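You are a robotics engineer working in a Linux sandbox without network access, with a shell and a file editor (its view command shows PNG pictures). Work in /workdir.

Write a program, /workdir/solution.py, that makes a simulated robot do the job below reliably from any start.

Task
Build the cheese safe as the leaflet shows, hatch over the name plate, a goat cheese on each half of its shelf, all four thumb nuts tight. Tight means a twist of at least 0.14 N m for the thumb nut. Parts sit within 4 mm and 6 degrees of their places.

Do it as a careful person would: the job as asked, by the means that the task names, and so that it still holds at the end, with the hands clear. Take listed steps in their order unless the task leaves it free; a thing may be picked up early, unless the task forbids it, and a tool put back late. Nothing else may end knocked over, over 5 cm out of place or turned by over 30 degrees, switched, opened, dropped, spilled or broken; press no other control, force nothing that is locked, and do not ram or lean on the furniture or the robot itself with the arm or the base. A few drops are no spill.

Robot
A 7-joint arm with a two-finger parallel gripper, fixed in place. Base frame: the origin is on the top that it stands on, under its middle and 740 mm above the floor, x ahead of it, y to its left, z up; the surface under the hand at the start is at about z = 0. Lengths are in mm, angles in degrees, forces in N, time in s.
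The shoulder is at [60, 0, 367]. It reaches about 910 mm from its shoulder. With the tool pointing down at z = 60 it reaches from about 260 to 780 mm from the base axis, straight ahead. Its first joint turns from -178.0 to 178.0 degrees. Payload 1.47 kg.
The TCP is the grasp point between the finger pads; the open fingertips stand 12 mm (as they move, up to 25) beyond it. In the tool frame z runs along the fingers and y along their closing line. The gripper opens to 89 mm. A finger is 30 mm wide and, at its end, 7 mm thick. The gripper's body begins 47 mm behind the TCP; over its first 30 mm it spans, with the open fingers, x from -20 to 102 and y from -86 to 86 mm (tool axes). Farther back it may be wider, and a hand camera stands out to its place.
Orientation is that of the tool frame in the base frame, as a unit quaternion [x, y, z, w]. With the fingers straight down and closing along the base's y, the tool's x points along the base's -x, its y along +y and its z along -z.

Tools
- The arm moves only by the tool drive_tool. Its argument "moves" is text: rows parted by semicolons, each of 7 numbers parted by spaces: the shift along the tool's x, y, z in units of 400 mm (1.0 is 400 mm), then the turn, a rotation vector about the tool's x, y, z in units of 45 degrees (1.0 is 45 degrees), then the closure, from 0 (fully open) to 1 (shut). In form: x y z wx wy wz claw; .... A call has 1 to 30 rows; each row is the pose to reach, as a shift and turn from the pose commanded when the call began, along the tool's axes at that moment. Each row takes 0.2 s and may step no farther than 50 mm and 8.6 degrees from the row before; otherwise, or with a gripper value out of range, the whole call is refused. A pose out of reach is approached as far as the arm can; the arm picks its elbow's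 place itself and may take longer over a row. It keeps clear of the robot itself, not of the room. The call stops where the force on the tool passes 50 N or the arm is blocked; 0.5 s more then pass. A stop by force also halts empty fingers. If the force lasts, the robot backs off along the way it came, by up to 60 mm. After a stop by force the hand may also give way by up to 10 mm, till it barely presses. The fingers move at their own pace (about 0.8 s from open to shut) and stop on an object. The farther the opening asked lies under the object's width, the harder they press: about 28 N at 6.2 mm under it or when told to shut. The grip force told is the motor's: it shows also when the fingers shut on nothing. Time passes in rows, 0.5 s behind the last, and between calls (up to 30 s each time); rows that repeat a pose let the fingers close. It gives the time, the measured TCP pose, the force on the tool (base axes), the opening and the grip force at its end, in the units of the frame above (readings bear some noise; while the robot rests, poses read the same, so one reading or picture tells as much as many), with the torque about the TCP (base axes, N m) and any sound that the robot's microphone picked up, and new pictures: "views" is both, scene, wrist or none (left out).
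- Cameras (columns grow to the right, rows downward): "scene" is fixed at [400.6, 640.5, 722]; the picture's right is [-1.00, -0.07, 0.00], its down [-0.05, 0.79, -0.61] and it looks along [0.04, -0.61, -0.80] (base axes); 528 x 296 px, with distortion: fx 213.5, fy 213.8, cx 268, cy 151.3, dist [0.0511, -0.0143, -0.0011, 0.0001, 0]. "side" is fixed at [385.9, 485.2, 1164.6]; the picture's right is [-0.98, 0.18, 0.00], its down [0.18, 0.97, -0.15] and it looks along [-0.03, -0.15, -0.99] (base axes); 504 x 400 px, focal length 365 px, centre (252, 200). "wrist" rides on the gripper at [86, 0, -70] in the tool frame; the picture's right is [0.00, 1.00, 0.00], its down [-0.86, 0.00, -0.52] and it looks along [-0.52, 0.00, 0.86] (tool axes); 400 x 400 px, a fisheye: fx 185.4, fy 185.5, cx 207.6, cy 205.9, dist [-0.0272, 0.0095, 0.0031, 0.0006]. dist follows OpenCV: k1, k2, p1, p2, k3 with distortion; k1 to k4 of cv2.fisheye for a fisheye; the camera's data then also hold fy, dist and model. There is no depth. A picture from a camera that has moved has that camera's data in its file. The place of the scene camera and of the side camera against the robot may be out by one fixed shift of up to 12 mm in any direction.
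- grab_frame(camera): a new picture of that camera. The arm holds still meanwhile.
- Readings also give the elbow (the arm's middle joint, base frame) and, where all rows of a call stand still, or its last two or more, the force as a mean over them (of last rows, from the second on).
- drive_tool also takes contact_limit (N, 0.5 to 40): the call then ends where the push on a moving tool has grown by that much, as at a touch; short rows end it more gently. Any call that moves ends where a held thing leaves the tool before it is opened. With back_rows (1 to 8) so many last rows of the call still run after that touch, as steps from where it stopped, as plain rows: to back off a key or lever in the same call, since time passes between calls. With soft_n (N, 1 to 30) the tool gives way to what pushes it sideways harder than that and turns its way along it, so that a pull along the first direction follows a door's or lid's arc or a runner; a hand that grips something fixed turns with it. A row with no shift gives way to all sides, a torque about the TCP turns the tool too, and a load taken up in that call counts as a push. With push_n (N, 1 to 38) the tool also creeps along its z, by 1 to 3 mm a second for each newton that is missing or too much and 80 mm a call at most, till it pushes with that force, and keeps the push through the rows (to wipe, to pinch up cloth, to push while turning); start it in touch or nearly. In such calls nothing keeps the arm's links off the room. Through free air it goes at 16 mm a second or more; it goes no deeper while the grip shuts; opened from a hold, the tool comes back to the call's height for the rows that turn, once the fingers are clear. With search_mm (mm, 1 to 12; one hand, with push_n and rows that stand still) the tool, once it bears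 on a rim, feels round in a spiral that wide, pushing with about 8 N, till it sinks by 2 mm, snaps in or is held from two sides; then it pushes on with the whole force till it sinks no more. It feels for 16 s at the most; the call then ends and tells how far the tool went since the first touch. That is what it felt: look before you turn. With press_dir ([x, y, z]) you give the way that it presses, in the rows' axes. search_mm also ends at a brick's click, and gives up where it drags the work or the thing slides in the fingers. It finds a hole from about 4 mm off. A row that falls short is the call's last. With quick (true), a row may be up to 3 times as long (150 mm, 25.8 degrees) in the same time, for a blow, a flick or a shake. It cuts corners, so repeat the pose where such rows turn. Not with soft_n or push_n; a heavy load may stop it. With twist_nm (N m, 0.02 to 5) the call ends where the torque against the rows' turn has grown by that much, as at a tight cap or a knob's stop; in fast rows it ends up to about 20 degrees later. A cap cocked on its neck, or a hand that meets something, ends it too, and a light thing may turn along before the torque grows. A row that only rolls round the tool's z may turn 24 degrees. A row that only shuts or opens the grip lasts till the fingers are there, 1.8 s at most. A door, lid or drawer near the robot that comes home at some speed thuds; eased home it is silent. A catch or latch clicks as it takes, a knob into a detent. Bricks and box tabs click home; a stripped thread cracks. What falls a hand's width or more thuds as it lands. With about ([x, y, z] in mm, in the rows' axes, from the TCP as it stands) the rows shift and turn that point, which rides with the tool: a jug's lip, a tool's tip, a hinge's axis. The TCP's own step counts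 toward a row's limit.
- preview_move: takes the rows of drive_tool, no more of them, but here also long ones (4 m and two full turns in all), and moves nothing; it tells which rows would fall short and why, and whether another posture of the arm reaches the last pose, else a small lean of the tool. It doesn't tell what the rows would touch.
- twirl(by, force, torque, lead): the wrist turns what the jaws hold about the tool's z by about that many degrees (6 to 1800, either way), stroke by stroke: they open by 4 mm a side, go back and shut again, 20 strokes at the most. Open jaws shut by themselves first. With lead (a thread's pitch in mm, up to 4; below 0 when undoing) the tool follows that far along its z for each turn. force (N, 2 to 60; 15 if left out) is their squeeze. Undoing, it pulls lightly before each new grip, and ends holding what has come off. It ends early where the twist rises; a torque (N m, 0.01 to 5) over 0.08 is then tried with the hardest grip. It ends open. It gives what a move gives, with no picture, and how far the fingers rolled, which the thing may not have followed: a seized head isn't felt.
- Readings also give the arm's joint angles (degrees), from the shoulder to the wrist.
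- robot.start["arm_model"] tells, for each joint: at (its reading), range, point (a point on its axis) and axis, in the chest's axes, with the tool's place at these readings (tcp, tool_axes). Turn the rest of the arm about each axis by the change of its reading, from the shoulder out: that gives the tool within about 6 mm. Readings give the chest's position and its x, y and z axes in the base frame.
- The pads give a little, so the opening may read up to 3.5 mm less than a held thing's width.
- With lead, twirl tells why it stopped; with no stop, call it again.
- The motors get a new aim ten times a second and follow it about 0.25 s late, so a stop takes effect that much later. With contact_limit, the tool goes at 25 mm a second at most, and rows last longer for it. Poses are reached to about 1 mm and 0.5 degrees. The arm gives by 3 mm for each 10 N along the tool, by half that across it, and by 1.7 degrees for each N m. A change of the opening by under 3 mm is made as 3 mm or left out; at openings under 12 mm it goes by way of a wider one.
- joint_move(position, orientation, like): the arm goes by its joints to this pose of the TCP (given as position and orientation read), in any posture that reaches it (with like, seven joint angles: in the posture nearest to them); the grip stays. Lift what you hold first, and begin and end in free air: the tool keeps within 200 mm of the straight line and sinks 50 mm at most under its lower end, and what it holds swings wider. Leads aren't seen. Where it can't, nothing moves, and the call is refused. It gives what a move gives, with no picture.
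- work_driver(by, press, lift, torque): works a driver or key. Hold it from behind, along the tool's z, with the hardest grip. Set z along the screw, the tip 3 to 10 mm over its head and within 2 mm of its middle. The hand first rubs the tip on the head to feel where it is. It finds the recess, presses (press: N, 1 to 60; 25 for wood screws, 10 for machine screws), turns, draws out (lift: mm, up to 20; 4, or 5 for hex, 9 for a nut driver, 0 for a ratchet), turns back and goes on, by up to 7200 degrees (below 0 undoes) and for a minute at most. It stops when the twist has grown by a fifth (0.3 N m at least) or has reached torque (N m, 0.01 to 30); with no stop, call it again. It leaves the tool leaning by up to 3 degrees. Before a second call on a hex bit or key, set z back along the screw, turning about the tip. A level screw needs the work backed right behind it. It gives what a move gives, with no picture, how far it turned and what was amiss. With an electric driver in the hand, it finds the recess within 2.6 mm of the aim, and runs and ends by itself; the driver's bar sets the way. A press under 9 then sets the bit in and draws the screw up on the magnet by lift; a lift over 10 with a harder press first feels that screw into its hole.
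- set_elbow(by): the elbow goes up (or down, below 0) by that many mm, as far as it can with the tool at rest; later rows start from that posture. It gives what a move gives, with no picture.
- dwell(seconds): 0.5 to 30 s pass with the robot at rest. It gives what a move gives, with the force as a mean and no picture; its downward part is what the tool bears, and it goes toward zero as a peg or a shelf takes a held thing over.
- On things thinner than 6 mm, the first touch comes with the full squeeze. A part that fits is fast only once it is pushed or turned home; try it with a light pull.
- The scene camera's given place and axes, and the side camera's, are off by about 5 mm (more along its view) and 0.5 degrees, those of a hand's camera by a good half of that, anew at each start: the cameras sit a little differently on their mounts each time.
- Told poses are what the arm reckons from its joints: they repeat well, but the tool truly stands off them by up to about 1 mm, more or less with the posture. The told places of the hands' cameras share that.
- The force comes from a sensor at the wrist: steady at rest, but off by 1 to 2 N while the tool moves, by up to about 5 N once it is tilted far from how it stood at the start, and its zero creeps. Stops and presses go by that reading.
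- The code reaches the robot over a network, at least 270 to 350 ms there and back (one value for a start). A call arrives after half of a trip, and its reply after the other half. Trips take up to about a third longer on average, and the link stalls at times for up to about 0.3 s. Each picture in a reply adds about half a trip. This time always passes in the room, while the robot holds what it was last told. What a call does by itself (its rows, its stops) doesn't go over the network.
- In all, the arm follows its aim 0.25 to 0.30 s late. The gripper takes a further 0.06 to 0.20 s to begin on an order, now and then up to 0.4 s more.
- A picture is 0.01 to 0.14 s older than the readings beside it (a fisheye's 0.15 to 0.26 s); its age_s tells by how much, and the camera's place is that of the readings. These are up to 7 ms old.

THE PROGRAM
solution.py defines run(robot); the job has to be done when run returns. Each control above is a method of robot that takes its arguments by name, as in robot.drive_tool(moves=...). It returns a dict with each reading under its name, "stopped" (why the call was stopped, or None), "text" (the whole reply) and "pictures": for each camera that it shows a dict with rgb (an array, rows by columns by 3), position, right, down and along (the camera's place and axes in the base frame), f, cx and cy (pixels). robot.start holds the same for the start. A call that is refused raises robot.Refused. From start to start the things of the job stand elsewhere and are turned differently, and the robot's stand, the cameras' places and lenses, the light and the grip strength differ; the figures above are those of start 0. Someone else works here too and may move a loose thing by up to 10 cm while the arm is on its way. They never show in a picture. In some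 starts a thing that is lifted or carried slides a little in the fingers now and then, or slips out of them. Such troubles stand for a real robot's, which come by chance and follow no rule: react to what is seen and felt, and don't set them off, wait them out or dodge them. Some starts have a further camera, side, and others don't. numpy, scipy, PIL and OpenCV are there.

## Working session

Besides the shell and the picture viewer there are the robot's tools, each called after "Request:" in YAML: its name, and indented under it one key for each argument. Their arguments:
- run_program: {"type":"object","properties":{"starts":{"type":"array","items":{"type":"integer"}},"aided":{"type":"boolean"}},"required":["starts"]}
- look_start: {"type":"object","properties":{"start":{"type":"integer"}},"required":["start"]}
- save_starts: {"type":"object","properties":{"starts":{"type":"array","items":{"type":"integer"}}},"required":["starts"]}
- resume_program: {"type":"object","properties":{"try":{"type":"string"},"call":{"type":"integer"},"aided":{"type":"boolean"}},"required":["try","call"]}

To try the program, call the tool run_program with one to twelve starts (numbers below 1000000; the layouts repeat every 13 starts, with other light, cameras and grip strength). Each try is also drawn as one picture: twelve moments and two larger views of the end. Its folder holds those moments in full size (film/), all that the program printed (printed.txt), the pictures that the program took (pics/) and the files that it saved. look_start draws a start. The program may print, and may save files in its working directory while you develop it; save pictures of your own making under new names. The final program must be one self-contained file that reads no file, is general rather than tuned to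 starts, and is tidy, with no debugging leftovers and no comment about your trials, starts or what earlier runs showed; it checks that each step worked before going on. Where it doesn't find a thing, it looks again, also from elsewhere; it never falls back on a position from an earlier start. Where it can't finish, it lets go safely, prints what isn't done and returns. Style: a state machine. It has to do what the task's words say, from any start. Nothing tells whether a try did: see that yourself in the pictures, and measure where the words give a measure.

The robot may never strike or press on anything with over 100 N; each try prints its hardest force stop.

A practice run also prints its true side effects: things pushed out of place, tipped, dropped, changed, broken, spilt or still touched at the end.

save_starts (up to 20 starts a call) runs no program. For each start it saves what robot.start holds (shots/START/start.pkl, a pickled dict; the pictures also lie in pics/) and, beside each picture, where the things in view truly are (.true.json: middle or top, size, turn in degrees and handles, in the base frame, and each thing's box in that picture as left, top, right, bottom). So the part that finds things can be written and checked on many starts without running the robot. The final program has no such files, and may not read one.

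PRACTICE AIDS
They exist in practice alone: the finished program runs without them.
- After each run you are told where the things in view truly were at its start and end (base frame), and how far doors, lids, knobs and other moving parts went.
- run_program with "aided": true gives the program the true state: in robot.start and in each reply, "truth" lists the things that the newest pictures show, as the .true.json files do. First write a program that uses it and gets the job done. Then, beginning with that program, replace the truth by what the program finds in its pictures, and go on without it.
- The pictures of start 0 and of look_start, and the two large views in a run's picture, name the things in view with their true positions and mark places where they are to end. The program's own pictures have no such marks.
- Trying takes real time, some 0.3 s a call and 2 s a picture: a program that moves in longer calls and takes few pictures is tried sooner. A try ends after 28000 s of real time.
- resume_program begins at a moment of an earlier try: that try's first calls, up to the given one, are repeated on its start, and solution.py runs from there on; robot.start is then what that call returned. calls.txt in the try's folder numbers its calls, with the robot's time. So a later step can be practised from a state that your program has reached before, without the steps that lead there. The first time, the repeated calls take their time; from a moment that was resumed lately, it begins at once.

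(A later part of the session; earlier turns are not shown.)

```bash
cd /workdir; cat src/h_robot.py src/i_room.py src/j_seat.py
```

```text
# ---------------------------------------------------------------- driving the robot

FULLY_OPEN = 88.9
GIVE = np.r_[0.15, 0.15, 0.3, np.radians([1.7] * 3)]  # how the tool gives, along its axes, for a N or a N m


class Arm:
    """The robot's controls in terms of poses. `tool` is the commanded pose, reckoned as the camera's told place is."""

    def __init__(self, robot):
        self.robot, self.kinematics = robot, Kinematics(robot.start)
        self.mount, self.bias = np.eye(4), np.eye(4)
        self._read(robot.start)
        self.tool, self.asked = self.reading, self.opening

    def _read(self, reply):
        self.reading = pose(Rotation.from_quat(reply['orientation']).as_matrix(), reply['position'])
        self.posture = np.array(reply['joint angles'], float)
        self.wrench = np.r_[reply['force'], reply['wrist_torque']]
        self.opening, self.squeeze, self.stopped = reply['opening'], reply['finger_force'], reply.get('stopped')

    def _call(self, control, target=None, **arguments):
        """Runs a control that is to bring the tool to the target. Returns whether it did."""
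        try:
            reply = control(**arguments)
        except self.robot.Refused as refusal:
            raise Trouble(f'a move was refused: {refusal}') from refusal
        self._read(reply)
        reached = self.reading @ self.bias
        arrived = target is not None and not self.stopped and all(np.less(apart(reached, target), (8, 4)))
        self.tool = target if arrived else reached
        return arrived

    def attempt(self, *targets, step=25.0, **options):
        """Moves the tool straight through the targets, in rows of `step` at most. Returns whether it got there."""
        rows, last = [], self.tool
        for target in targets:
            distance, turning = apart(last, target)
            n = max(1, math.ceil(distance / step - 0.01), math.ceil(turning / min(6, step)))
            rows += [blend(last, target, (i + 1) / n) for i in range(n)]
            last = target
        closure = np.clip(1 - self.asked / FULLY_OPEN, 0, 1)
        for batch in (rows[i:i + 30] for i in range(0, len(rows), 30)):
            twists = [untwist(inverse(self.tool) @ row) / np.repeat([400, math.pi / 4], 3) for row in batch]
            moves = '; '.join(' '.join(f'{value:.6f}' for value in (*row, closure)) for row in twists)
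            if not self._call(self.robot.drive_tool, batch[-1], moves=moves, **options):
                return False
        return True

    def move(self, *targets, **options):
        if not self.attempt(*targets, **options):
            raise Trouble(self.stopped or 'the arm fell short')

    def grip(self, opening):
        self.asked = opening
        self.move(self.tool)

    def swing(self, postures):
        """Turns the joints through the postures, in legs so short that the tool's path is the planned one."""
        for a, b in zip(postures, postures[1:]):
            for q in np.linspace(a, b, 1 + math.ceil((np.abs(b - a) / (45, 30, 45, 35, 60, 45, 120)).max()))[1:]:
                target = self.kinematics.chain(q)[0][0]
                if not self._call(self.robot.joint_move, target, position=target[:3, 3].tolist(), like=q.tolist(),
                                  orientation=Rotation.from_matrix(target[:3, :3]).as_quat().tolist()):
                    raise Trouble(self.stopped or 'the arm fell short')

    def twirl(self, **arguments):
        self._call(self.robot.twirl, **arguments)
        self.asked = self.opening

    def look(self):
        view = View(self.robot.grab_frame(camera='wrist')['pictures']['wrist'], self.opening, self.mount)
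        self.tool, self.bias = view.tool, inverse(self.reading) @ view.tool
        return view

    def deflection(self, wrench):
        """The twist by which the tool gives to a force and a torque, these in the room's axes."""
        return GIVE * (wrench.reshape(2, 3) @ self.tool[:3, :3]).ravel()


def lattice(pitches, reaches):
    """Offsets (x, y, yaw) on a grid with these pitches, nearest first, within an ellipsoid with these half axes."""
    axes = [np.arange(-int(reach / pitch), int(reach / pitch) + 1) * pitch for pitch, reach in zip(pitches, reaches)]
    spots = np.array(list(itertools.product(*axes)))
    away = np.linalg.norm(spots / np.maximum(reaches, 1e-6), axis=1)
    return [flat(*spots[i]) for i in np.argsort(away, kind='stable')[1:] if away[i] <= 1.01]


class Feeler:
    """Lowers a held part by touch. The part is told to be at `place @ offset @ part`, where `offset` is found on the way."""

    def __init__(self, arm, held, place):
        self.arm, self.held, self.place, self.zero = arm, held, place, arm.wrench
        self.offset, self.part = LEVEL, inverse(place) @ arm.tool @ held

    @property
    def force(self):
        """The force on the part, in the axes of its place."""
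        return (self.arm.wrench - self.zero)[:3] @ self.place[:3, :3]

    @property
    def height(self):
        """How high the part truly is over its place."""
        return (self.offset @ self.part)[2, 3] + GIVE[2] * self.force[2]

    def go(self, *parts, offset=None, **options):
        self.offset, self.part = self.offset if offset is None else offset, parts[-1]
        self.arm.move(*(self.place @ self.offset @ part @ inverse(self.held) for part in parts), **options)

    def relax(self):
        """Lets the offset follow the forces from the side."""
        wrench = (self.arm.wrench - self.zero) * (1, 1, 0, 1, 1, 1)
        wrench -= np.clip(wrench, *np.outer((-1, 1), np.repeat([0.3, 0.025], 3)))
        eased = self.arm.tool @ twist(self.arm.deflection(wrench))
        self.offset = inverse(self.place) @ eased @ self.held @ inverse(self.part)

    def lower(self, goal, step, touch, offsets=(), pivot=(0, 0, 0)):
        """Moves the part to `goal` step by step. Where it lands on something, tries the offsets. Returns whether it got there."""
        start, corners = self.part, np.array([[-LONG, 0, 0], [LONG, 0, 0]])
        n = max(1, math.ceil(np.abs(apply(goal, corners) - apply(start, corners))[:, 2].max() / step))
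        for i in range(1, n + 1):
            self.relax()
            self.go(blend(start, goal, i / n), **({'step': 5, 'contact_limit': touch} if step > 5 else {'step': 2}))
            if self.force[2] > touch and not self._search(offsets, pivot, touch):
                return False
        return True

    def _search(self, offsets, pivot, touch):
        landed, origin, lift = self.part, self.offset, shift(z=0.5 * self.force[2] + 0.8)
        deeper = shift(z=min(0, 0.3 * (self.force[2] - touch) - 0.45)) @ landed
        for offset in offsets:
            here, there = inverse(about(pivot, offset) @ origin) @ self.offset, about(pivot, offset) @ origin
            self.go(here @ lift @ landed, here @ lift @ landed, lift @ landed, lift @ landed, deeper, offset=there)
            if self.force[2] < 0.8 * touch:
                return True
        return False

    def nudge(self, direction, farthest, step, touch, back):
        """Shifts the part sideways till it bears on something, then back by `back`."""
        for _ in range(math.ceil(farthest / step)):
            self.go(self.part, offset=shift(*step * direction) @ self.offset)
            if -self.force @ direction > touch:
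                break
        self.relax()
        self.go(self.part, offset=shift(*-back * direction) @ self.offset)

    def unload(self):
        self.relax()
        self.go(shift(z=GIVE[2] * max(self.force[2] - 0.5, 0)) @ self.part)


# ---------------------------------------------------------------- what stands where

FIXTURES = (BASE, ROOF, SHELF, RACK, TRAY, LEAFLET, BOARD)
SMALL_PARTS = {POST: 4, CHEESE: 2, NUT: 4}
# the least support with which a thing counts as seen from close by
SEEN = {BASE: 0.4, RACK: 0.35, ROOF: 0.4, SHELF: 0.4, POST: 0.5, CHEESE: 0.5, NUT: 0.55, LONG_SCREEN: 0.35, SHORT_SCREEN: 0.35, HATCH: 0.35}


class Room:
    """The things that are known, and leads to small parts that still want a close look."""

    def __init__(self):
        self.things, self.leads, self.maps = [], [], None
        self.covers = []  # the things that hide the table in the maps

    def all(self, shape):
        return [thing for thing in self.things if thing.shape is shape]

    def one(self, shape):
        return next(iter(self.all(shape)), None)

    def besides(self, thing):
        return [other for other in self.things if other is not thing and other.carrier is not thing]

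    def put(self, thing, T):
        """Moves a thing and what it carries."""
        motion = T @ inverse(thing.pose)
        for part in with_riders(thing, self.things):
            part.pose = motion @ part.pose

    def find_fixtures(self, views):
        maps = Maps(views, (200, 0), 860, 4)
        for shape in FIXTURES:
            if not self.one(shape):
                found = [(score + fit(thing, nearest_views(views, thing.middle, 6), self.things, (6, 4, 3, 2)) + maps.paint_score(thing), thing)
                         for score, thing in search(shape, maps, self.things, 6)]
                score, thing = max(found, key=lambda pair: pair[0], default=(0, None))
                note('fixture', shape.name, [round(pair[0], 2) for pair in found], thing and thing.pose[:2, 3])
                if score > 0.7:
                    self.things.append(thing)
                    self.things += [Thing(panel, thing.pose @ rack_seat(x), thing) for x, panel in zip(RACK_SLOTS, RACKED) if shape is RACK]

    def find_leads(self, views):
        """Notes where the small parts that are still missing may be, the likeliest first."""
        middles = np.array([thing.middle[:2] for thing in self.things if thing.shape is not LEAFLET])
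        low, high = middles.min(0), middles.max(0)
        self.maps, self.leads = Maps(views, (low + high) / 2, (high - low).max() / 2 + 280, 2.5), []
        self.covers = [Thing(thing.shape, thing.pose) for thing in self.things if thing.shape in (ROOF, SHELF) and not thing.carrier]
        for shape, count in SMALL_PARTS.items():
            if len(self.all(shape)) < count:
                found = [(self._promise(thing, score, views), thing) for score, thing in search(shape, self.maps, [STAND] + self.things, 10)]
                leads = []
                for _, thing in sorted(found, key=lambda pair: -pair[0]):
                    if len(leads) < count + 3 and not any(collide(thing, lead) for lead in leads):
                        leads.append(thing)
                note('leads', shape.name, [(round(score, 2), thing.middle.round()) for score, thing in found if thing in leads])
                self.leads += leads

    def _promise(self, thing, score, views):
        """How likely a thing is that the maps suggest with that score. Its pose is bettered on the way."""
        if thing.shape is CHEESE:
            return score * (0.2 + self.maps.colour_at('wood', 0, thing.middle + oval(40, 40, 0)).mean())
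        return 0.2 * score + self._best(thing, [thing.pose], nearest_views(views, thing.middle, 5 if thing.shape is POST else 3))

    def next_lead(self):
        """The likeliest place of a missing part where no known thing is."""
        self.leads = [lead for lead in self.leads if len(self.all(lead.shape)) < SMALL_PARTS[lead.shape]
                      and not any(collide(lead, thing) for thing in self.things)]
        return self.leads.pop(0) if self.leads else None

    def _best(self, thing, guesses, views):
        """Moves the thing to the best fit among the guessed poses and their variants. Returns its support."""
        fits = []
        for guess in guesses:
            for T in variants(Thing(thing.shape, guess)):
                self.put(thing, T)
                fits.append((settle(thing, views, self.things), thing.pose))
        score, T = max(fits, key=lambda pair: pair[0])
        self.put(thing, T)
        return score

    def refind(self, thing, views):
        """Measures a thing in close views, where it was or else near by. Returns whether they show it."""
        if thing.carrier:
            seen = self.refind(thing.carrier, views)
            return seen and fit(thing, views, self.things, (3, 2, 1.5), SEATED, thing.pose) > SEEN[thing.shape]
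        known, others = thing.pose, self.besides(thing)
        score = self._best(thing, [known], views)
        if score < SEEN[thing.shape] + 0.2:
            taken = [STAND] + others + [lead for lead in self.leads if not collide(lead, Thing(thing.shape, known))]
            guesses = [found.pose for _, found in search(thing.shape, Maps(views, thing.middle, 150 + thing.shape.radius, 2.5), taken, 2)]
            if thing.shape is BASE:
                guesses = [T if T[:3, 0] @ known[:3, 0] > 0 else T @ turn(Z, 180) for T in guesses]
            score = self._best(thing, [thing.pose] + guesses, views)
        note('refind', thing.shape.name, round(score, 2), thing.middle.round(1), np.round(apart(known, thing.pose), 1))
        if score < SEEN[thing.shape]:
            self.put(thing, known)
        return score >= SEEN[thing.shape]

    def in_place(self, thing, views):
        """Whether the views show a part where it has been put, measured against what carries it."""
        fit(thing.carrier, views, self.things, (3, 2, 1.5), ((2, 2, 0.7), (0.15, 0.15, 0.7)))
        seen, loose = Thing(thing.shape, thing.pose), thing.shape is CHEESE
        score = fit(seen, views, self.besides(thing), (4, 3, 2, 1.5), ((6, 6, 2), (1, 1, 0.01)) if loose else ((2, 2, 3), (1, 1, 2)))
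        distance, turning = apart(thing.pose, seen.pose)
        note('placed', thing.shape.name, round(score, 2), vp(inverse(thing.pose) @ seen.pose))
        if loose and score > SEEN[CHEESE]:
            thing.pose = seen.pose
        return score > SEEN[thing.shape] and distance < (10 if loose else 3) and turning < 4

    def bare_spots(self, radius, thing):
        """Places on the table, within easy reach, where the survey showed nothing and no other thing stands."""
        grid = np.array(list(itertools.product(np.arange(-300.0, 800, 20), np.arange(-700.0, 700, 20), [0])))
        reach = np.linalg.norm(grid[:, :2] - SHOULDER[:2], axis=1)
        grid, reach = grid[(reach > 230) & (reach < 700)], reach[(reach > 230) & (reach < 700)]
        around = grid[:, None] + np.vstack([oval(radius + 25, radius + 25, 0), oval(radius / 2, radius / 2, 0, 6)])
        wood = np.max([self.maps.colour_at('wood', 0, around)] + [cover.distance(around) < 25 for cover in self.covers], 0).min(1)
        room = np.min([other.distance(grid + (0, 0, z)) for other in [STAND] + self.besides(thing) for z in (4, 60)], 0) - radius
        cost = np.abs(reach - 450) / 150 + np.clip(110 - room, 0, None) / 25 + np.linalg.norm(grid - thing.middle, axis=1) / 400
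        spots = []
        for i in np.argsort(cost):
            if wood[i] > 0.4 and room[i] > 12 and len(spots) < 8 and all(np.linalg.norm(grid[i] - spot) > 45 for spot in spots):
                spots.append(grid[i])
        return spots


def rack_seat(x):
    return flat(x, 0, -90, SLOT_FLOOR)


def name_plate_score(base, views, others):
    """How much more like a pale plate the middle of the base's -y side looks than that of its +y side."""
    plate = [(x, -86.5, z) for x in range(-28, 29, 7) for z in (12, 17)]
    slate = [(side * x, -86.5, 14) for side in (1, -1) for x in range(46, 80, 7)]
    scores = []
    for T in (base.pose, base.pose @ turn(Z, 180)):
        points, total, weights = apply(T, plate + slate), 0.0, 0.05
        for view in views:
            ray, pixels = view.eye - points.mean(0), view.project(points)
            on, beside = np.split(view.shows(pixels) & view.open_to(points, others), [len(plate)])
            if unit(ray) @ T[:3, 1] < -0.3 and on.mean() > 0.5 and beside.mean() > 0.3:
                blue = np.split(view.sample(pixels)[:, 2] / view.light, [len(plate)])
                weight = (unit(ray) @ T[:3, 1] * 300 / np.linalg.norm(ray)) ** 2
                total, weights = total + weight * (blue[0][on].mean() - blue[1][beside].mean()), weights + weight
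        scores.append(total / weights)
    note('facing', np.round(scores, 2))
    return scores[0] - scores[1]


# ---------------------------------------------------------------- joints made by touch

HOVER = 9.0  # how high a part waits over the first thing that it could meet


def come_to_rest(feeler, touch=3.0, tolerance=2.6):
    """Lowers the part until it is borne. Returns whether that is at the height of its place."""
    borne = not feeler.lower(shift(z=-2 * tolerance), 1.2, touch)
    note('rest', borne, round(feeler.height, 1), feeler.force.round(1))
    return borne and abs(feeler.height) < tolerance


def seat_post(feeler, entry):
    """Over the rod and into the socket. The post is left to the outside of its play, which gives the panels more room."""
    if not (feeler.lower(shift(z=entry - 9), 2.6, 7, lattice((2.5, 2.5, 1), (6, 6, 0))) and feeler.lower(shift(z=8.5), 25, 12)
            and feeler.lower(shift(z=2), 1.3, 2.5, lattice((0.8, 0.8, 2), (1.7, 1.7, 6.5)))):
        return False
    feeler.nudge(-unit(X + Y), 3.5, 1.2, 1.2, 0)
    return come_to_rest(feeler)


def seat_panel(feeler, entry, half, start, slant, inward):
    """The lower corner on the camera's side goes into its groove, `inward` of its place, and on to the groove's bottom.
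    Then the other corner, which was `slant` higher, comes down."""
    lead = np.sign(apply(inverse(feeler.held), CAMERA[:3, 3])[0])
    corner, sway = (lead * half, 0, 0), math.degrees(0.7 / (2 * half))
    slanted = about(corner, turn(Y, lead * math.degrees(slant / (2 * half))))
    feeler.go(shift(z=start + 5) @ slanted, offset=shift(-lead * inward))
    if not feeler.lower(shift(z=entry - 4) @ slanted, 1, 0.9, lattice((1.8, 0.7, 1), (3.7, 2.9, 0))):
        return False
    feeler.nudge(lead * X, 8, 1.0, 0.9, 0.2)
    return (feeler.lower(shift(z=entry - 4), 1.3, 0.9, lattice((0.6, 1, sway), (1.3, 0, 5.2 * sway)), corner)
            and feeler.lower(shift(z=entry - 10), 2, 2, lattice((0.6, 1, sway), (1.3, 0, 3.2 * sway)), corner)
            and feeler.lower(shift(z=4), 13, 12) and come_to_rest(feeler, feeler.force[2] + 6, 5))


def seat_plate(feeler, entry):
    """The shelf between the posts, or the roof onto the rods."""
    return (feeler.lower(shift(z=entry - 6), 1, 1.0, lattice((0.8, 0.8, 0.45), (2.5, 2.5, 1.4)))
            and feeler.lower(shift(z=3), 11, 9) and come_to_rest(feeler, max(4.0, feeler.force[2] + 2)))


def seat_nut(feeler, entry):
    """Onto the tip of the rod, as far as it goes without turning."""
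    if not feeler.lower(shift(z=entry - 1.5), 0.8, 3, lattice((1.2, 1.2, 1), (3.7, 3.7, 0))):
        return False
    feeler.lower(shift(z=-2), 0.8, 3)
    note('nut at', round(feeler.height, 1), feeler.force.round(1))
    return True


def seat(feeler, shape, goal):
    """Brings the held part from its hover to rest at the goal. Returns whether it is there."""
    if shape is CHEESE:
        feeler.lower(shift(z=-1.5), 1.5, 0.6)
        return abs(feeler.height) < 7
    if not goal.carrier:
        return come_to_rest(feeler, 1.0, 6)
    if shape is POST:
        return seat_post(feeler, goal.entry)
    if shape is NUT:
        return seat_nut(feeler, goal.entry)
    if shape in (SHELF, ROOF):
        return seat_plate(feeler, goal.entry)
    if shape is HATCH and goal.job:
        return seat_panel(feeler, SOCKET_FLOOR + POST_HEIGHT - DECK, LONG, goal.entry, 6.5, 0.8)
    return seat_panel(feeler, goal.entry, shape.high[0], goal.entry, 12, 2)
```

```bash
cd /workdir; sed -n 1,250p src/k_build.py
```

```text
# ---------------------------------------------------------------- the job

class Job:
    """A part's place on the base, and the height at which the part first meets what is built."""

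    def __init__(self, name, shape, seat, meets):
        self.name, self.shape, self.seat, self.entry = name, shape, seat, meets - seat[2, 3]
        self.part = None


def leaflet_steps():
    shelf, top = DECK + SCREEN_HEIGHT, SOCKET_FLOOR + POST_HEIGHT
    upper, nuts = shelf + SHELF_PLATE, top + ROOF_PLATE
    corners = list(zip(('front left', 'front right', 'back right', 'back left'), CORNERS, range(0, 360, 90)))

    def screens(tier, z):
        return [Job(f'{tier} back screen', LONG_SCREEN, flat(0, ROD_Y, 0, z), top),
                Job(f'{tier} left screen', SHORT_SCREEN, flat(-ROD_X, 0, 90, z), top),
                Job(f'{tier} right screen', SHORT_SCREEN, flat(ROD_X, 0, 90, z), top)]

    return [[Job(f'{name} post', POST, flat(a * ROD_X, b * ROD_Y, yaw, SOCKET_FLOOR), ROD_TOP) for name, (a, b), yaw in corners],
            screens('lower', DECK),
            [Job('shelf', SHELF, shift(z=shelf), top)],
            [Job(f'{name} cheese', CHEESE, shift(x, 0, upper), upper) for name, x in (('left', -45), ('right', 45))],
            screens('upper', upper),
            [Job('roof', ROOF, shift(z=top), ROD_TOP)],
            [Job(f'{name} nut', NUT, shift(a * ROD_X, b * ROD_Y, nuts), ROD_TOP) for name, (a, b), _ in corners],
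            [Job('hatch', HATCH, shift(0, -ROD_Y, DECK), nuts + NUT_HEIGHT)]]


class Goal(namedtuple('Goal', 'job carrier seat rest entry')):
    """Where a thing is to go: `seat` is an upright frame on the carrier or the table, `rest` the thing's pose in it."""

    @property
    def frame(self):
        return self.carrier.pose @ self.seat if self.carrier else self.seat

    @property
    def place(self):
        return self.frame @ self.rest


State = enum.Enum('State', 'SURVEY INSPECT ORIENT CHOOSE LOCATE GRASP CARRY INSERT TIGHTEN RELEASE CHECK RECOVER PARK SEEK RETIRE DONE')
SURVEY_HEIGHT = 325.0
MOST_SURVEYS, MOST_SETBACKS, MOST_TROUBLES = 6, 9, 60
TIGHT = 0.2  # N m; the task asks for 0.14


class Builder:
    """The state machine. Each state is a method that returns the next state or raises Trouble."""

    def __init__(self, robot):
        self.arm, self.room, self.steps = Arm(robot), Room(), leaflet_steps()
        self.planner = Planner(self.arm.kinematics)
        self.thing = self.plan = self.held = None  # the thing at hand, the plan for it, and its pose in the tool's frame
        self.way = None  # the way out into free air, while the hand is down among things
        self.views, self.surveys, self.oriented = [], 0, False
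        self.setbacks, self.troubles = Counter(), 0

    def run(self, state=State.SURVEY):
        while state is not State.DONE:
            checkpoint(self, state)
            try:
                state = getattr(self, state.name.lower())()
            except Trouble as trouble:
                print(f'{state.name.lower()}: {trouble}')
                self.troubles += 1
                state = State.RECOVER if self.troubles < MOST_TROUBLES else State.RETIRE

    # ---- moving and looking

    @property
    def load(self):
        """The grasp as it truly is, if something is held."""
        return None if self.held is None else self.plan.pick.grasp._replace(tool=inverse(self.held))

    def obstacles(self, without=None):
        return Obstacles([thing for thing in self.room.things + self.room.leads if thing is not without])

    def travel(self, posture):
        self.withdraw()
        self.arm.swing(self.planner.swing(self.arm.posture, posture, self.obstacles(), self.arm.opening, self.load))

    def withdraw(self, **options):
        """Goes out into free air, from where the tool stands, alongside the planned way."""
        if self.way:
            points = np.array(self.way.tools)[:, :3, 3]
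            nearest = np.linalg.norm(points - self.arm.tool[:3, 3], axis=1).argmin()
            self.arm.move(*(shift(*point - points[nearest]) @ self.arm.tool for point in points[nearest + 1:]), **options)
            self.way = None

    def look_at(self, target, least_height, count=2, views=()):
        """The given views and more of a point, each from another side."""
        views = list(views)
        for _ in range(count):
            posture = self.planner.viewpoint(target, self.obstacles(), self.arm.opening, self.arm.posture, least_height,
                                             [view.eye for view in views], self.load)
            if posture is not None:
                self.travel(posture)
                views.append(self.arm.look())
        return views

    def measure_load(self, view):
        """Finds how the thing sits in the fingers, where it may have slid or swung. Returns it as it is in the view."""
        fits, pad = [], view.tool @ shift(z=14)
        for slide, swing in ((0, 0), (0, 4), (0, -4), (5, 0), (5, 6), (5, -6), (0, 10), (0, -10), (10, 0)):
            thing = Thing(self.thing.shape, pad @ shift(z=slide) @ turn(Y, swing) @ shift(z=-14) @ self.held)
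            score = fit(thing, [view], self.room.things, (6, 4, 2.5, 1.5), ((1.5, 0.6, 2), (0.9, 3, 0.9)), pad)
            fits.append((score - 0.004 * sum(apart(view.tool @ self.held, thing.pose)), thing))
        score, thing = max(fits, key=lambda pair: pair[0])
        note('in hand', round(score, 2), vp(inverse(pad) @ thing.pose @ self.plan.pick.grasp.tool @ shift(z=14)), self.arm.opening, [round(f[0], 2) for f in fits])
        self.held = inverse(view.tool) @ thing.pose
        return thing

    def holds(self):
        grasp = self.plan.pick.grasp
        return self.arm.squeeze > 0.5 if grasp.shape is CHEESE else abs(self.arm.opening - grasp.width - 0.5) < 3

    def check_grip(self):
        if not self.holds():
            raise Trouble(f'the fingers do not hold the {self.thing.shape.name}')

    # ---- planning

    @property
    def open_jobs(self):
        """What is left of the first step that is not finished."""
        return next((jobs for step in self.steps if (jobs := [job for job in step if not job.part])), [])

    def goals(self, shape, jobs):
        return [Goal(job, self.room.one(BASE), job.seat, mirror, job.entry) for job in jobs if job.shape is shape and not job.part
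                for mirror in shape.mirrors if mirror[2, 2] > 0]

    def direct_plan(self, thing, things, goals, patience=0.5):
        return self.planner.carry(thing, fitting_grasps(thing.shape), goals, things, patience) if upright(thing) else None

    def detour(self, thing, things, goals, twice):
        """A plan that stands the thing where it has a direct plan to the goals, or that lays it down to that end."""
        shape = thing.shape
        grasps = [grasp for grasp in moving_grasps(thing) if self.planner.access(grasp, thing.pose, things)]
        options = [(self.standing_places, lambda goal: self.direct_plan(standing(shape, goal.place), things, goals, 99))]
        if twice:
            options.append((self.lying_places, lambda goal: self.detour(Thing(shape, goal.place), things, goals, False)))
        for places, useful in options if grasps else ():
            for place in places(thing)[:None if twice else 3]:
                plan = self.planner.carry(thing, grasps, place, things, 1.0 if twice else 99, useful)
                if plan:
                    return plan
        return None

    def loose_parts(self, shapes):
        built = [job.part for step in self.steps for job in step]
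        return [thing for thing in self.room.things if thing.shape in shapes and thing not in built and self.setbacks[thing] < MOST_SETBACKS]

    def shut_in(self, thing):
        """Whether a part could no longer be taken once the safe is built up to the step that wants it."""
        base, coming = self.room.one(BASE), []
        for step in self.steps:
            coming += [Thing(job.shape, base.pose @ job.seat) for job in step if not job.part]
            if step[0].shape is thing.shape:
                break
        things = Obstacles(self.room.besides(thing) + coming)
        return not any(self.planner.access(grasp, thing.pose, things) for grasp in moving_grasps(thing))

    def standing_places(self, thing):
        """Lists of goals, a list for each place, where a thing may be put down upright."""
        shape = thing.shape
        if shape in RACKED:
            rack = self.room.one(RACK)
            seats = [rack_seat(x) for x, panel in zip(RACK_SLOTS, RACKED) if panel.high[0] == shape.high[0]]
            return [[Goal(None, rack, seat, mirror, RACK_TOP - SLOT_FLOOR) for mirror in shape.mirrors] for seat in seats
                    if all(other.distance(apply(rack.pose @ seat, shape.middle)) > 0 for other in self.room.things)]
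        rests = [turn(Z, yaw) @ mirror for yaw in range(0, 360, 30) for mirror in (shape.mirrors if shape is POST else [LEVEL])]
        return [[Goal(None, None, shift(*spot), rest, 0) for rest in rests] for spot in self.room.bare_spots(shape.high[1], thing)]

    def lying_places(self, thing):
        """Lists of goals where a post or a nut may be laid down."""
        shape = thing.shape
        rests = [lying(shape, shape.high[0]) @ turn(Z, roll) for roll in range(0, 360, 90 if shape is POST else 30)]
        return [[Goal(None, None, flat(*spot[:2], yaw), rest, 0) for yaw in range(0, 360, 45) for rest in rests]
                for spot in (self.room.bare_spots(shape.radius, thing) if shape in (POST, NUT) else ())]

    def make_plan(self, thing, detours=True):
        """A plan that puts the thing in its place, or else one that brings it nearer to such a plan."""
        things, shape = self.obstacles(thing), thing.shape
        plan = self.direct_plan(thing, things, self.goals(shape, self.open_jobs))
        if plan or not detours:
            return plan
        goals = self.goals(shape, self.open_jobs) or self.goals(shape, itertools.chain(*self.steps))
        if any(self.planner.access(grasp, goal.place, things) for grasp in fitting_grasps(shape) for goal in goals):
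            return self.detour(thing, things, goals, True)
        return None

    def reroute(self, goals):
        """Plans anew to take the load, as it is held now, to the first of the goals that it can go to."""
        things = self.obstacles()
        for goal in goals:
            put = self.planner.access(self.load, goal.place, things)
            if put:
                self.plan = self.plan._replace(put=put, goal=goal)
                return True
        return False

    # ---- states

    def survey(self):
        """Looks over the whole table from two arcs."""
        arm, self.thing, self.surveys = self.arm, None, self.surveys + 1
        if self.surveys > MOST_SURVEYS:
            return State.RETIRE
        arm.grip(FULLY_OPEN)
        if not self.room.things:
            arm.move(shift(z=max(0, SURVEY_HEIGHT - arm.tool[2, 3])) @ arm.tool)
        things, views, side = self.obstacles(), [], (-1) ** self.surveys
        for radius, headings in ((340, np.arange(120, -125, -20)), (560, np.arange(-120, 145, 15))):
            for heading in headings + 5 * (self.surveys - 1):
                tool = flat(*SHOULDER[:2], heading) @ downward((radius, 0, SURVEY_HEIGHT), 90 * side, 15)
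                posture = next((q for q in arm.kinematics.postures(tool) if self.planner.room(q, things, FULLY_OPEN) > SWING_ROOM), None)
                if posture is not None:
                    self.travel(posture)
                    views.append(arm.look())
            side = -side
        if not self.room.things:
            calibrate(views)
        self.room.find_fixtures(views)
        if not all(self.room.one(shape) for shape in (BASE, ROOF, SHELF, RACK)):
            return State.SURVEY
        if not self.oriented:
            calibrate(views, [thing for thing in self.room.things if thing.shape in (BASE, ROOF, SHELF, TRAY)])
            note('mount', vp(arm.mount))
        self.room.find_leads(views)
        self.views = views
        return State.INSPECT

    def inspect(self):
        """Takes a close look at one lead."""
        lead = self.room.next_lead()
        if not lead:
            if any(len(self.room.all(shape)) < count for shape, count in SMALL_PARTS.items()):
                return State.SURVEY
            return State.CHOOSE if self.oriented else State.ORIENT
        self.room.leads.append(lead)
        views = self.look_at(lead.middle, CRUISE if len(self.room.all(POST)) < 4 else 130)
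        self.room.leads.pop()
        if views and self.room.refind(lead, views):
            self.room.things.append(lead)
        return State.INSPECT

    def orient(self):
        """Finds the side of the base with the name plate."""
```

```bash
cd /workdir; sed -n 251,490p src/k_build.py; cat dev/hook.py dev/build.sh
```

```text
        base, views = self.room.one(BASE), self.views
        for side in (1, -1, 0):
            score = name_plate_score(base, views, self.room.things)
            if abs(score) > 0.12:
                base.pose, self.oriented = base.pose @ turn(Z, 0 if score > 0 else 180), True
                return State.CHOOSE
            views = views + self.look_at(apply(base.pose, (0, 150 * side, 0)), CRUISE, 3 * abs(side))
        print('the front of the base cannot be told')
        return State.SURVEY

    def choose(self):
        """Picks the next part: one that the safe would shut in, else one that can go straight to its place, else any of the step."""
        if not self.open_jobs:
            return State.RETIRE
        parts = sorted(self.loose_parts([job.shape for job in self.open_jobs]),
                       key=lambda thing: (self.setbacks[thing] // 3, np.linalg.norm(thing.middle - self.arm.tool[:3, 3])))
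        for things, detours in ((filter(self.shut_in, self.loose_parts([SHELF, ROOF, *SMALL_PARTS])), True), (parts, False), (parts, True)):
            for self.thing in things:
                if self.make_plan(self.thing, detours):
                    return State.LOCATE
        print('no part of this step can be taken')
        return State.RETIRE

    def locate(self):
        """Measures the thing at hand from close by, and plans its move."""
        thing = self.thing
        self.views = self.look_at(thing.middle, 130)
        if not self.views or not self.room.refind(thing, self.views):
            return State.SEEK
        self.plan = self.make_plan(thing)
        if not self.plan:
            raise Trouble(f'the {thing.shape.name} cannot be taken as it lies')
        note('plan', thing.shape.name, self.plan.goal.job and self.plan.goal.job.name, 'cost %.1f' % self.plan.cost, vp(self.plan.pick.grasp.tool), self.plan.goal.place[:3, 3].round())
        return State.GRASP

    def grasp(self):
        """Goes down to the thing, takes a last look at it, grips it and lifts it."""
        arm, thing, pick = self.arm, self.thing, self.plan.pick
        grasp = pick.grasp
        arm.grip(grasp.opening)
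        self.travel(pick.empty.posture)
        self.way = pick.empty
        arm.move(*pick.empty.tools[:2:-1])
        view = arm.look()
        if thing.carrier:
            fit(thing, [view] + self.views, self.room.things, (3, 2, 1.5), SEATED, thing.pose)
        else:
            settle(thing, [view, view] + self.views, self.room.things, (3, 2, 1.5))
        score = support(thing, [view], self.room.things, 1.5)
        note('last look', round(score, 2), np.round(apart(thing.pose, pick.place), 1))
        if score < 0.8 * SEEN[thing.shape] or apart(thing.pose, pick.place)[0] > 8:
            raise Trouble(f'the {thing.shape.name} is not where it was')
        tool = thing.pose @ grasp.tool
        arm.move(shift(*0.9 * (pick.empty.tools[3] - pick.empty.tools[0])[:3, 3]) @ tool)
        if not arm.attempt(tool, step=4, contact_limit=5):
            raise Trouble(f'the fingers met something at the {thing.shape.name}')
        zero = arm.wrench
        for opening in (54.6, 51.4, 48.2) if thing.shape is CHEESE else (0,):
            arm.grip(opening)
            if arm.squeeze > 2:
                break
        note('grip', arm.opening, arm.squeeze, (arm.wrench - zero).round(2))
        if thing.shape is NUT and abs(arm.opening - 16) < 1.5:
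            thing.pose = thing.pose @ about(NUT.middle, turn(X, 180))
            raise Trouble('the nut has its neck where its head was taken to be')
        self.check_grip()
        self.held, self.way = inverse(grasp.tool), pick.loaded
        self.room.things.remove(thing)
        arm.move(arm.tool @ twist(arm.deflection((arm.wrench - zero) * (1, 1, 0, 0, 0, 0))))
        self.withdraw(step=12)
        self.check_grip()
        return State.CARRY

    def carry(self):
        """Brings the thing to a hover over its goal, measuring both as it comes near."""
        arm, goal, put = self.arm, self.plan.goal, self.plan.put
        self.travel(put.loaded.posture)
        hover = goal.entry + HOVER
        for reaches in ((6, 4, 3, 2), (3, 2, 1.5), (2, 1.5)):
            self.check_grip()
            view = arm.look()
            load = self.measure_load(view)
            if goal.carrier:
                before = goal.carrier.pose
                score = fit(goal.carrier, [view], self.room.things + [load], reaches, ((2, 2, 0.7), (0.15, 0.15, 0.7)))
                note('carrier', round(score, 2), vp(inverse(before) @ goal.carrier.pose))
                if score < SEEN[goal.carrier.shape] and not self.room.refind(goal.carrier, self.look_at(goal.carrier.middle, CRUISE)):
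                    raise Trouble(f'the {goal.carrier.shape.name} is not where it was')
            tool = goal.place @ inverse(self.held)
            if np.any(np.greater(apart(tool, put.loaded.tools[0]), (8, 4))) or not np.array_equal(arm.tool, view.tool):
                self.withdraw()
                if not self.reroute([goal]):
                    raise Trouble(f'the {load.shape.name} cannot go to its place as it is held')
                self.setbacks[self.thing] += 0.5
                return State.CARRY if self.setbacks[self.thing] < MOST_SETBACKS else State.PARK
            target, self.way = shift(z=hover) @ tool, put.loaded
            off = apart(arm.tool, target)[0]
            rises = [(T - put.loaded.tools[0])[:3, 3] for T in put.loaded.tools[::-1]]
            arm.move(*[shift(*rise) @ tool for rise in rises if hover + 5 < rise[2] < arm.tool[2, 3] - tool[2, 3] + 5], target, step=15)
            if off < 2.5:
                break
        return State.INSERT

    def insert(self):
        arm, goal, thing = self.arm, self.plan.goal, self.thing
        feeler = Feeler(arm, self.held @ inverse(goal.rest), goal.frame)
        seated = seat(feeler, thing.shape, goal)
        note('seat', seated, 'height %.1f' % feeler.height, vp(feeler.offset), feeler.force.round(1))
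        if not seated:
            raise Trouble(f'the {thing.shape.name} does not go in')
        self.check_grip()
        if thing.shape is NUT and goal.job:
            return State.TIGHTEN
        feeler.unload()
        return State.RELEASE

    def tighten(self):
        """Runs the nut down its rod, then feels whether it takes the twist."""
        arm = self.arm
        for _ in range(4):
            reply = arm.robot.twirl(by=1800, force=20, torque=TIGHT, lead=1.0)
            arm._read(reply)
            arm.tool, arm.asked = arm.reading @ arm.bias, arm.opening
            note('twirl', arm.tool[:3, 3], arm.posture, [line for line in reply['text'].split('\n') if not line.startswith(('clock', 'position', 'orient', 'joint a', 'elbow', 'chest', 'truth'))])
            if arm.stopped or '180' not in reply['text'].split('clock')[0] and arm.tool[2, 3] < self.plan.goal.place[2, 3] + 42.5:
                break
        arm.grip(0)
        zero = arm.wrench
        for i in range(4):
            arm.attempt(arm.tool @ turn(Z, 1.5), step=1)
            note('twist', arm.opening, arm.squeeze, (arm.wrench - zero).round(3))
            if abs((arm.wrench - zero)[5]) > 0.17:
                break
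        return State.RELEASE

    def release(self):
        goal, thing, put = self.plan.goal, self.thing, self.plan.put
        self.held, self.way = None, put.empty
        thing.pose, thing.carrier = standing(thing.shape, goal.place).pose, goal.carrier
        self.room.things.append(thing)
        self.arm.grip(put.grasp.opening)
        self.withdraw()
        if goal.job:
            return State.CHECK
        self.setbacks[thing] += 1
        return State.LOCATE if self.setbacks[thing] < MOST_SETBACKS else State.CHOOSE

    def check(self):
        """Looks whether the part has stayed in its place; if in doubt, from more sides."""
        thing, job, views = self.thing, self.plan.goal.job, [self.arm.look()]
        for more in (0, 2):
            views = self.look_at(thing.middle, CRUISE, more, views)
            if self.room.in_place(thing, views):
                job.part = thing
                return State.CHOOSE
        raise Trouble(f'the {job.name} is not in its place')

    def recover(self):
        """Backs the hand out. What it still holds is tried again or put down, what it has lost is looked for."""
        arm, thing = self.arm, self.thing
        self.setbacks[thing] += 1
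        arm.move(arm.tool)
        if self.held is not None and self.holds():
            self.withdraw(step=8)
            return State.CARRY if self.setbacks[thing] % 3 >= 1 else State.PARK
        lost = self.held is not None
        if lost:
            self.drop()
        if self.way:
            arm.grip(max(arm.opening, self.plan.pick.grasp.opening))
            self.withdraw(step=8)
        return State.SEEK if lost else State.CHOOSE if thing and self.oriented else State.INSPECT

    def drop(self):
        """Takes a lost load to be back where it came from, in its goal, or else on the table under the hand."""
        thing, plan, here = self.thing, self.plan, self.arm.tool @ self.held
        if np.linalg.norm((here - plan.pick.place)[:2, 3]) < 30:
            thing.pose = plan.pick.place
        elif np.linalg.norm((here - plan.goal.place)[:2, 3]) < 30:
            thing.pose, thing.carrier = standing(thing.shape, plan.goal.place).pose, plan.goal.carrier
        else:
            thing.pose, thing.carrier = shift(*(here - plan.pick.place)[:2, 3]) @ plan.pick.place, None
        self.room.things.append(thing)
        self.held = None

    def park(self):
        """Plans to put the load down, so that it can be taken anew."""
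        thing = self.thing
        places = self.standing_places(thing) + self.lying_places(thing)
        if thing.shape in (ROOF, SHELF):
            places.append([Goal(None, None, levelled(self.plan.pick.place), LEVEL, 0)])
        if self.setbacks[thing] < 2 * MOST_SETBACKS and self.reroute(itertools.chain(*places)):
            return State.CARRY
        return State.RETIRE

    def seek(self):
        """Looks from higher up for a thing that is not where it was; failing that, over the whole table."""
        thing = self.thing
        self.setbacks[thing] += 0.5
        views = self.look_at(thing.middle, CRUISE, 3)
        if views and self.room.refind(thing, views):
            return State.CHOOSE
        if views and thing.carrier and thing.shape not in RACKED:
            thing.carrier = None
            if self.room.refind(thing, views):
                return State.CHOOSE
        print(f'the {thing.shape.name} is lost from sight')
        self.room.things.remove(thing)
        return State.SURVEY

    def retire(self):
        """Lets go, takes the hand away and says how things stand."""
        arm = self.arm
        try:
            if self.held is not None:
                arm.attempt(shift(z=-lowest(arm.tool, arm.opening, self.load)) @ arm.tool, step=4, contact_limit=3)
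                arm.grip(self.plan.pick.grasp.opening)
                self.held, self.way = None, None
                arm.move(arm.tool @ shift(z=-BACK_OFF))
            self.withdraw()
            arm.attempt(shift(z=max(0, CRUISE + 60 - lowest(arm.tool, arm.opening))) @ arm.tool)
        except Trouble as trouble:
            print(f'retire: {trouble}')
        undone = [job.name for step in self.steps for job in step if not job.part]
        print('not done: ' + ', '.join(undone) if undone else 'the cheese safe is built')
        return State.DONE


def standing(shape, T):
    """The thing at that pose, with a post's z axis taken upward."""
    return Thing(shape, T @ POST.mirrors[1] if shape is POST and T[2, 2] < -0.5 else T)


def run(robot):
    Builder(robot).run()


# ================= development hook (not part of the final program)
import pickle, os, time, sys, json
np.set_printoptions(precision=2, suppress=True, linewidth=200)
SHAPES = {k: v for k, v in list(globals().items()) if isinstance(v, Shape)}
DEV = dict(calls=0, clock=0, folder=os.getcwd(), t0=time.process_time(), log=[], pics={}, truth={})
def vp(T):
    v = untwist(T); return np.r_[v[:3], np.degrees(v[3:])].round(2)
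def fmt(a):
    if isinstance(a, (list, tuple, np.ndarray)): return '(' + ' '.join(fmt(x) for x in a) + ')'
    return '%g' % round(float(a), 2) if isinstance(a, (float, np.floating)) else str(a)
def note(*a): print('  [%d]' % DEV['calls'], *map(fmt, a))
class Proxy:
    def __init__(s, robot): s.r, s.start, s.Refused = robot, robot.start, robot.Refused
    def __getattr__(s, name):
        def call(**kw):
            DEV['calls'] += 1
            try: d = getattr(s.r, name)(**kw)
            except s.r.Refused as e:
                DEV['log'].append((DEV['calls'], name, kw, str(e))); raise
            DEV['clock'] = d.get('clock', DEV['clock'])
            for c in d.get('pictures', {}).values(): c['call'] = DEV['calls']
            DEV['log'].append((DEV['calls'], name, kw, {k: v for k, v in d.items() if k != 'pictures'}))
            t = d.get('text', '')
            for line in t.split('\n'):
                if 'sound' in line.lower(): note('!!', line[:100])
            if d.get('stopped'): note('stopped', name, d['stopped'][:110])
            return d
        return call
_view_init = View.__init__
def _init(self, picture, opening, mount):
    _view_init(self, picture, opening, mount); self.source = picture.get('source') or (RUN_TAG, picture.get('call'))
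    DEV['pics'][self.source[1]] = opening
View.__init__ = _init
@functools.cache
def picture_index(tag):
    import glob
    folder = os.path.dirname(glob.glob('/workdir/runs/*/tag_' + tag)[0])
    calls = [c for c, name, kw, d in pickle.load(open(folder + '/log.pkl', 'rb'))[0] if name == 'grab_frame']
    files = sorted(glob.glob(folder + '/pics/*_wrist.png'), key=lambda f: int(os.path.basename(f).split('_')[0]))
    return dict(zip(calls, files[-len(calls):]))
def find_picture(source):
    f = picture_index(source[0])[source[1]]
    c = json.load(open(f[:-3] + 'json')); c['rgb'] = cv2.imread(f)[:, :, ::-1]; c['source'] = source; return c
class Saver(pickle.Pickler):
    def persistent_id(s, o):
        if isinstance(o, Shape): return next((('shape', k) for k, v in SHAPES.items() if v is o), None)
        if isinstance(o, View): return ('view', o.source, o.opening)
        if isinstance(o, Maps): return ('maps', [(v.source, v.opening) for v in o.views], o.origin + (o.size - 1) / 2 * o.step, o.size * o.step / 2 - 0.01, o.step)
        if isinstance(o, Proxy): return ('robot',)
        if isinstance(o, type) and o.__name__ in globals(): return ('class', o.__name__)
        if o is s.mount: return ('mount',)
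class Loader(pickle.Unpickler):
    def persistent_load(s, i):
        def view(source, opening):
            if source not in s.cache: s.cache[source] = View(find_picture(source), opening, s.mount)
            return s.cache[source]
        if i[0] == 'shape': return SHAPES[i[1]]
        if i[0] == 'class': return globals()[i[1]]
        if i[0] == 'view': return view(*i[1:])
        if i[0] == 'maps': return Maps([view(*v) for v in i[1]], *i[2:])
        return s.robot if i[0] == 'robot' else s.mount
def save_state(b, state, path):
    with open(path, 'wb') as f:
        pickle.dump((b.arm.mount, state.name, DEV['calls']), f); s = Saver(f); s.mount = b.arm.mount; s.dump(b)
def load_state(path, robot=None):
    with open(path, 'rb') as f:
        mount, state, DEV['calls'] = pickle.load(f); s = Loader(f); s.mount, s.robot, s.cache = mount, robot, {}
        return s.load(), State[state]
def checkpoint(b, state):
    if not RUN_TAG: return
    print('%s call %d t %.0f cpu %.0f' % (state.name, DEV['calls'], DEV['clock'], time.process_time() - DEV['t0']), flush=True)
    os.makedirs('st', exist_ok=True); save_state(b, state, 'st/%d_%s.pkl' % (DEV['calls'], state.name))
    if STOP(b, state): raise SystemExit
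RUN_TAG, RESUME = None, {}
def STOP(b, state): return False
def run(robot):
    global RUN_TAG
    import glob, io, contextlib, traceback
    robot = Proxy(robot)
    out = open('trace.txt', 'w', buffering=1)
    RUN_TAG = 'x%d_%d' % (time.time_ns(), os.getpid())
    open('tag_' + RUN_TAG, 'w').close()
    with contextlib.redirect_stdout(out):
        try:
            if 'arm_model' in robot.start and not RESUME: Builder(robot).run()
            else:
                path = RESUME['path'] if 'path' in RESUME else min(RESUME['paths'], key=lambda p: np.linalg.norm(load_state(p)[0].arm.posture - robot.start['joint angles']))
                b, state = load_state(path, robot); b.run(State[RESUME['state']] if 'state' in RESUME else state)
        except SystemExit: pass
        except Exception: traceback.print_exc(file=out)
    pickle.dump((DEV['log'], DEV['pics']), open('log.pkl', 'wb')); out.close()
    L = open('trace.txt').read().split('\n')
    import resource
    print('\n'.join([l[:110] for l in L[:-3] if l[:1].islower()][-4:] + [l[:110] for l in L[-3:]]), resource.getrusage(0).ru_maxrss // 1000, 'MB')
def skipping():
    _choose = Builder.choose
    def choose(s):
        st = _choose(s)
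        if st is State.RETIRE and s.open_jobs:
            for j in s.open_jobs: j.part = True; print('skipped', j.name)
            return State.CHOOSE
        return st
    Builder.choose = choose
def only(*keep):
    global leaflet_steps
    _steps = leaflet_steps
    leaflet_steps = lambda: [s for i, s in enumerate(_steps()) if i in keep]
#!/bin/bash
# development build: sources + hook + optional extra python text
cd /workdir; cat src/*.py dev/hook.py > solution.py; echo "$1" >> solution.py; python -c "import ast;ast.parse(open('solution.py').read())"
```

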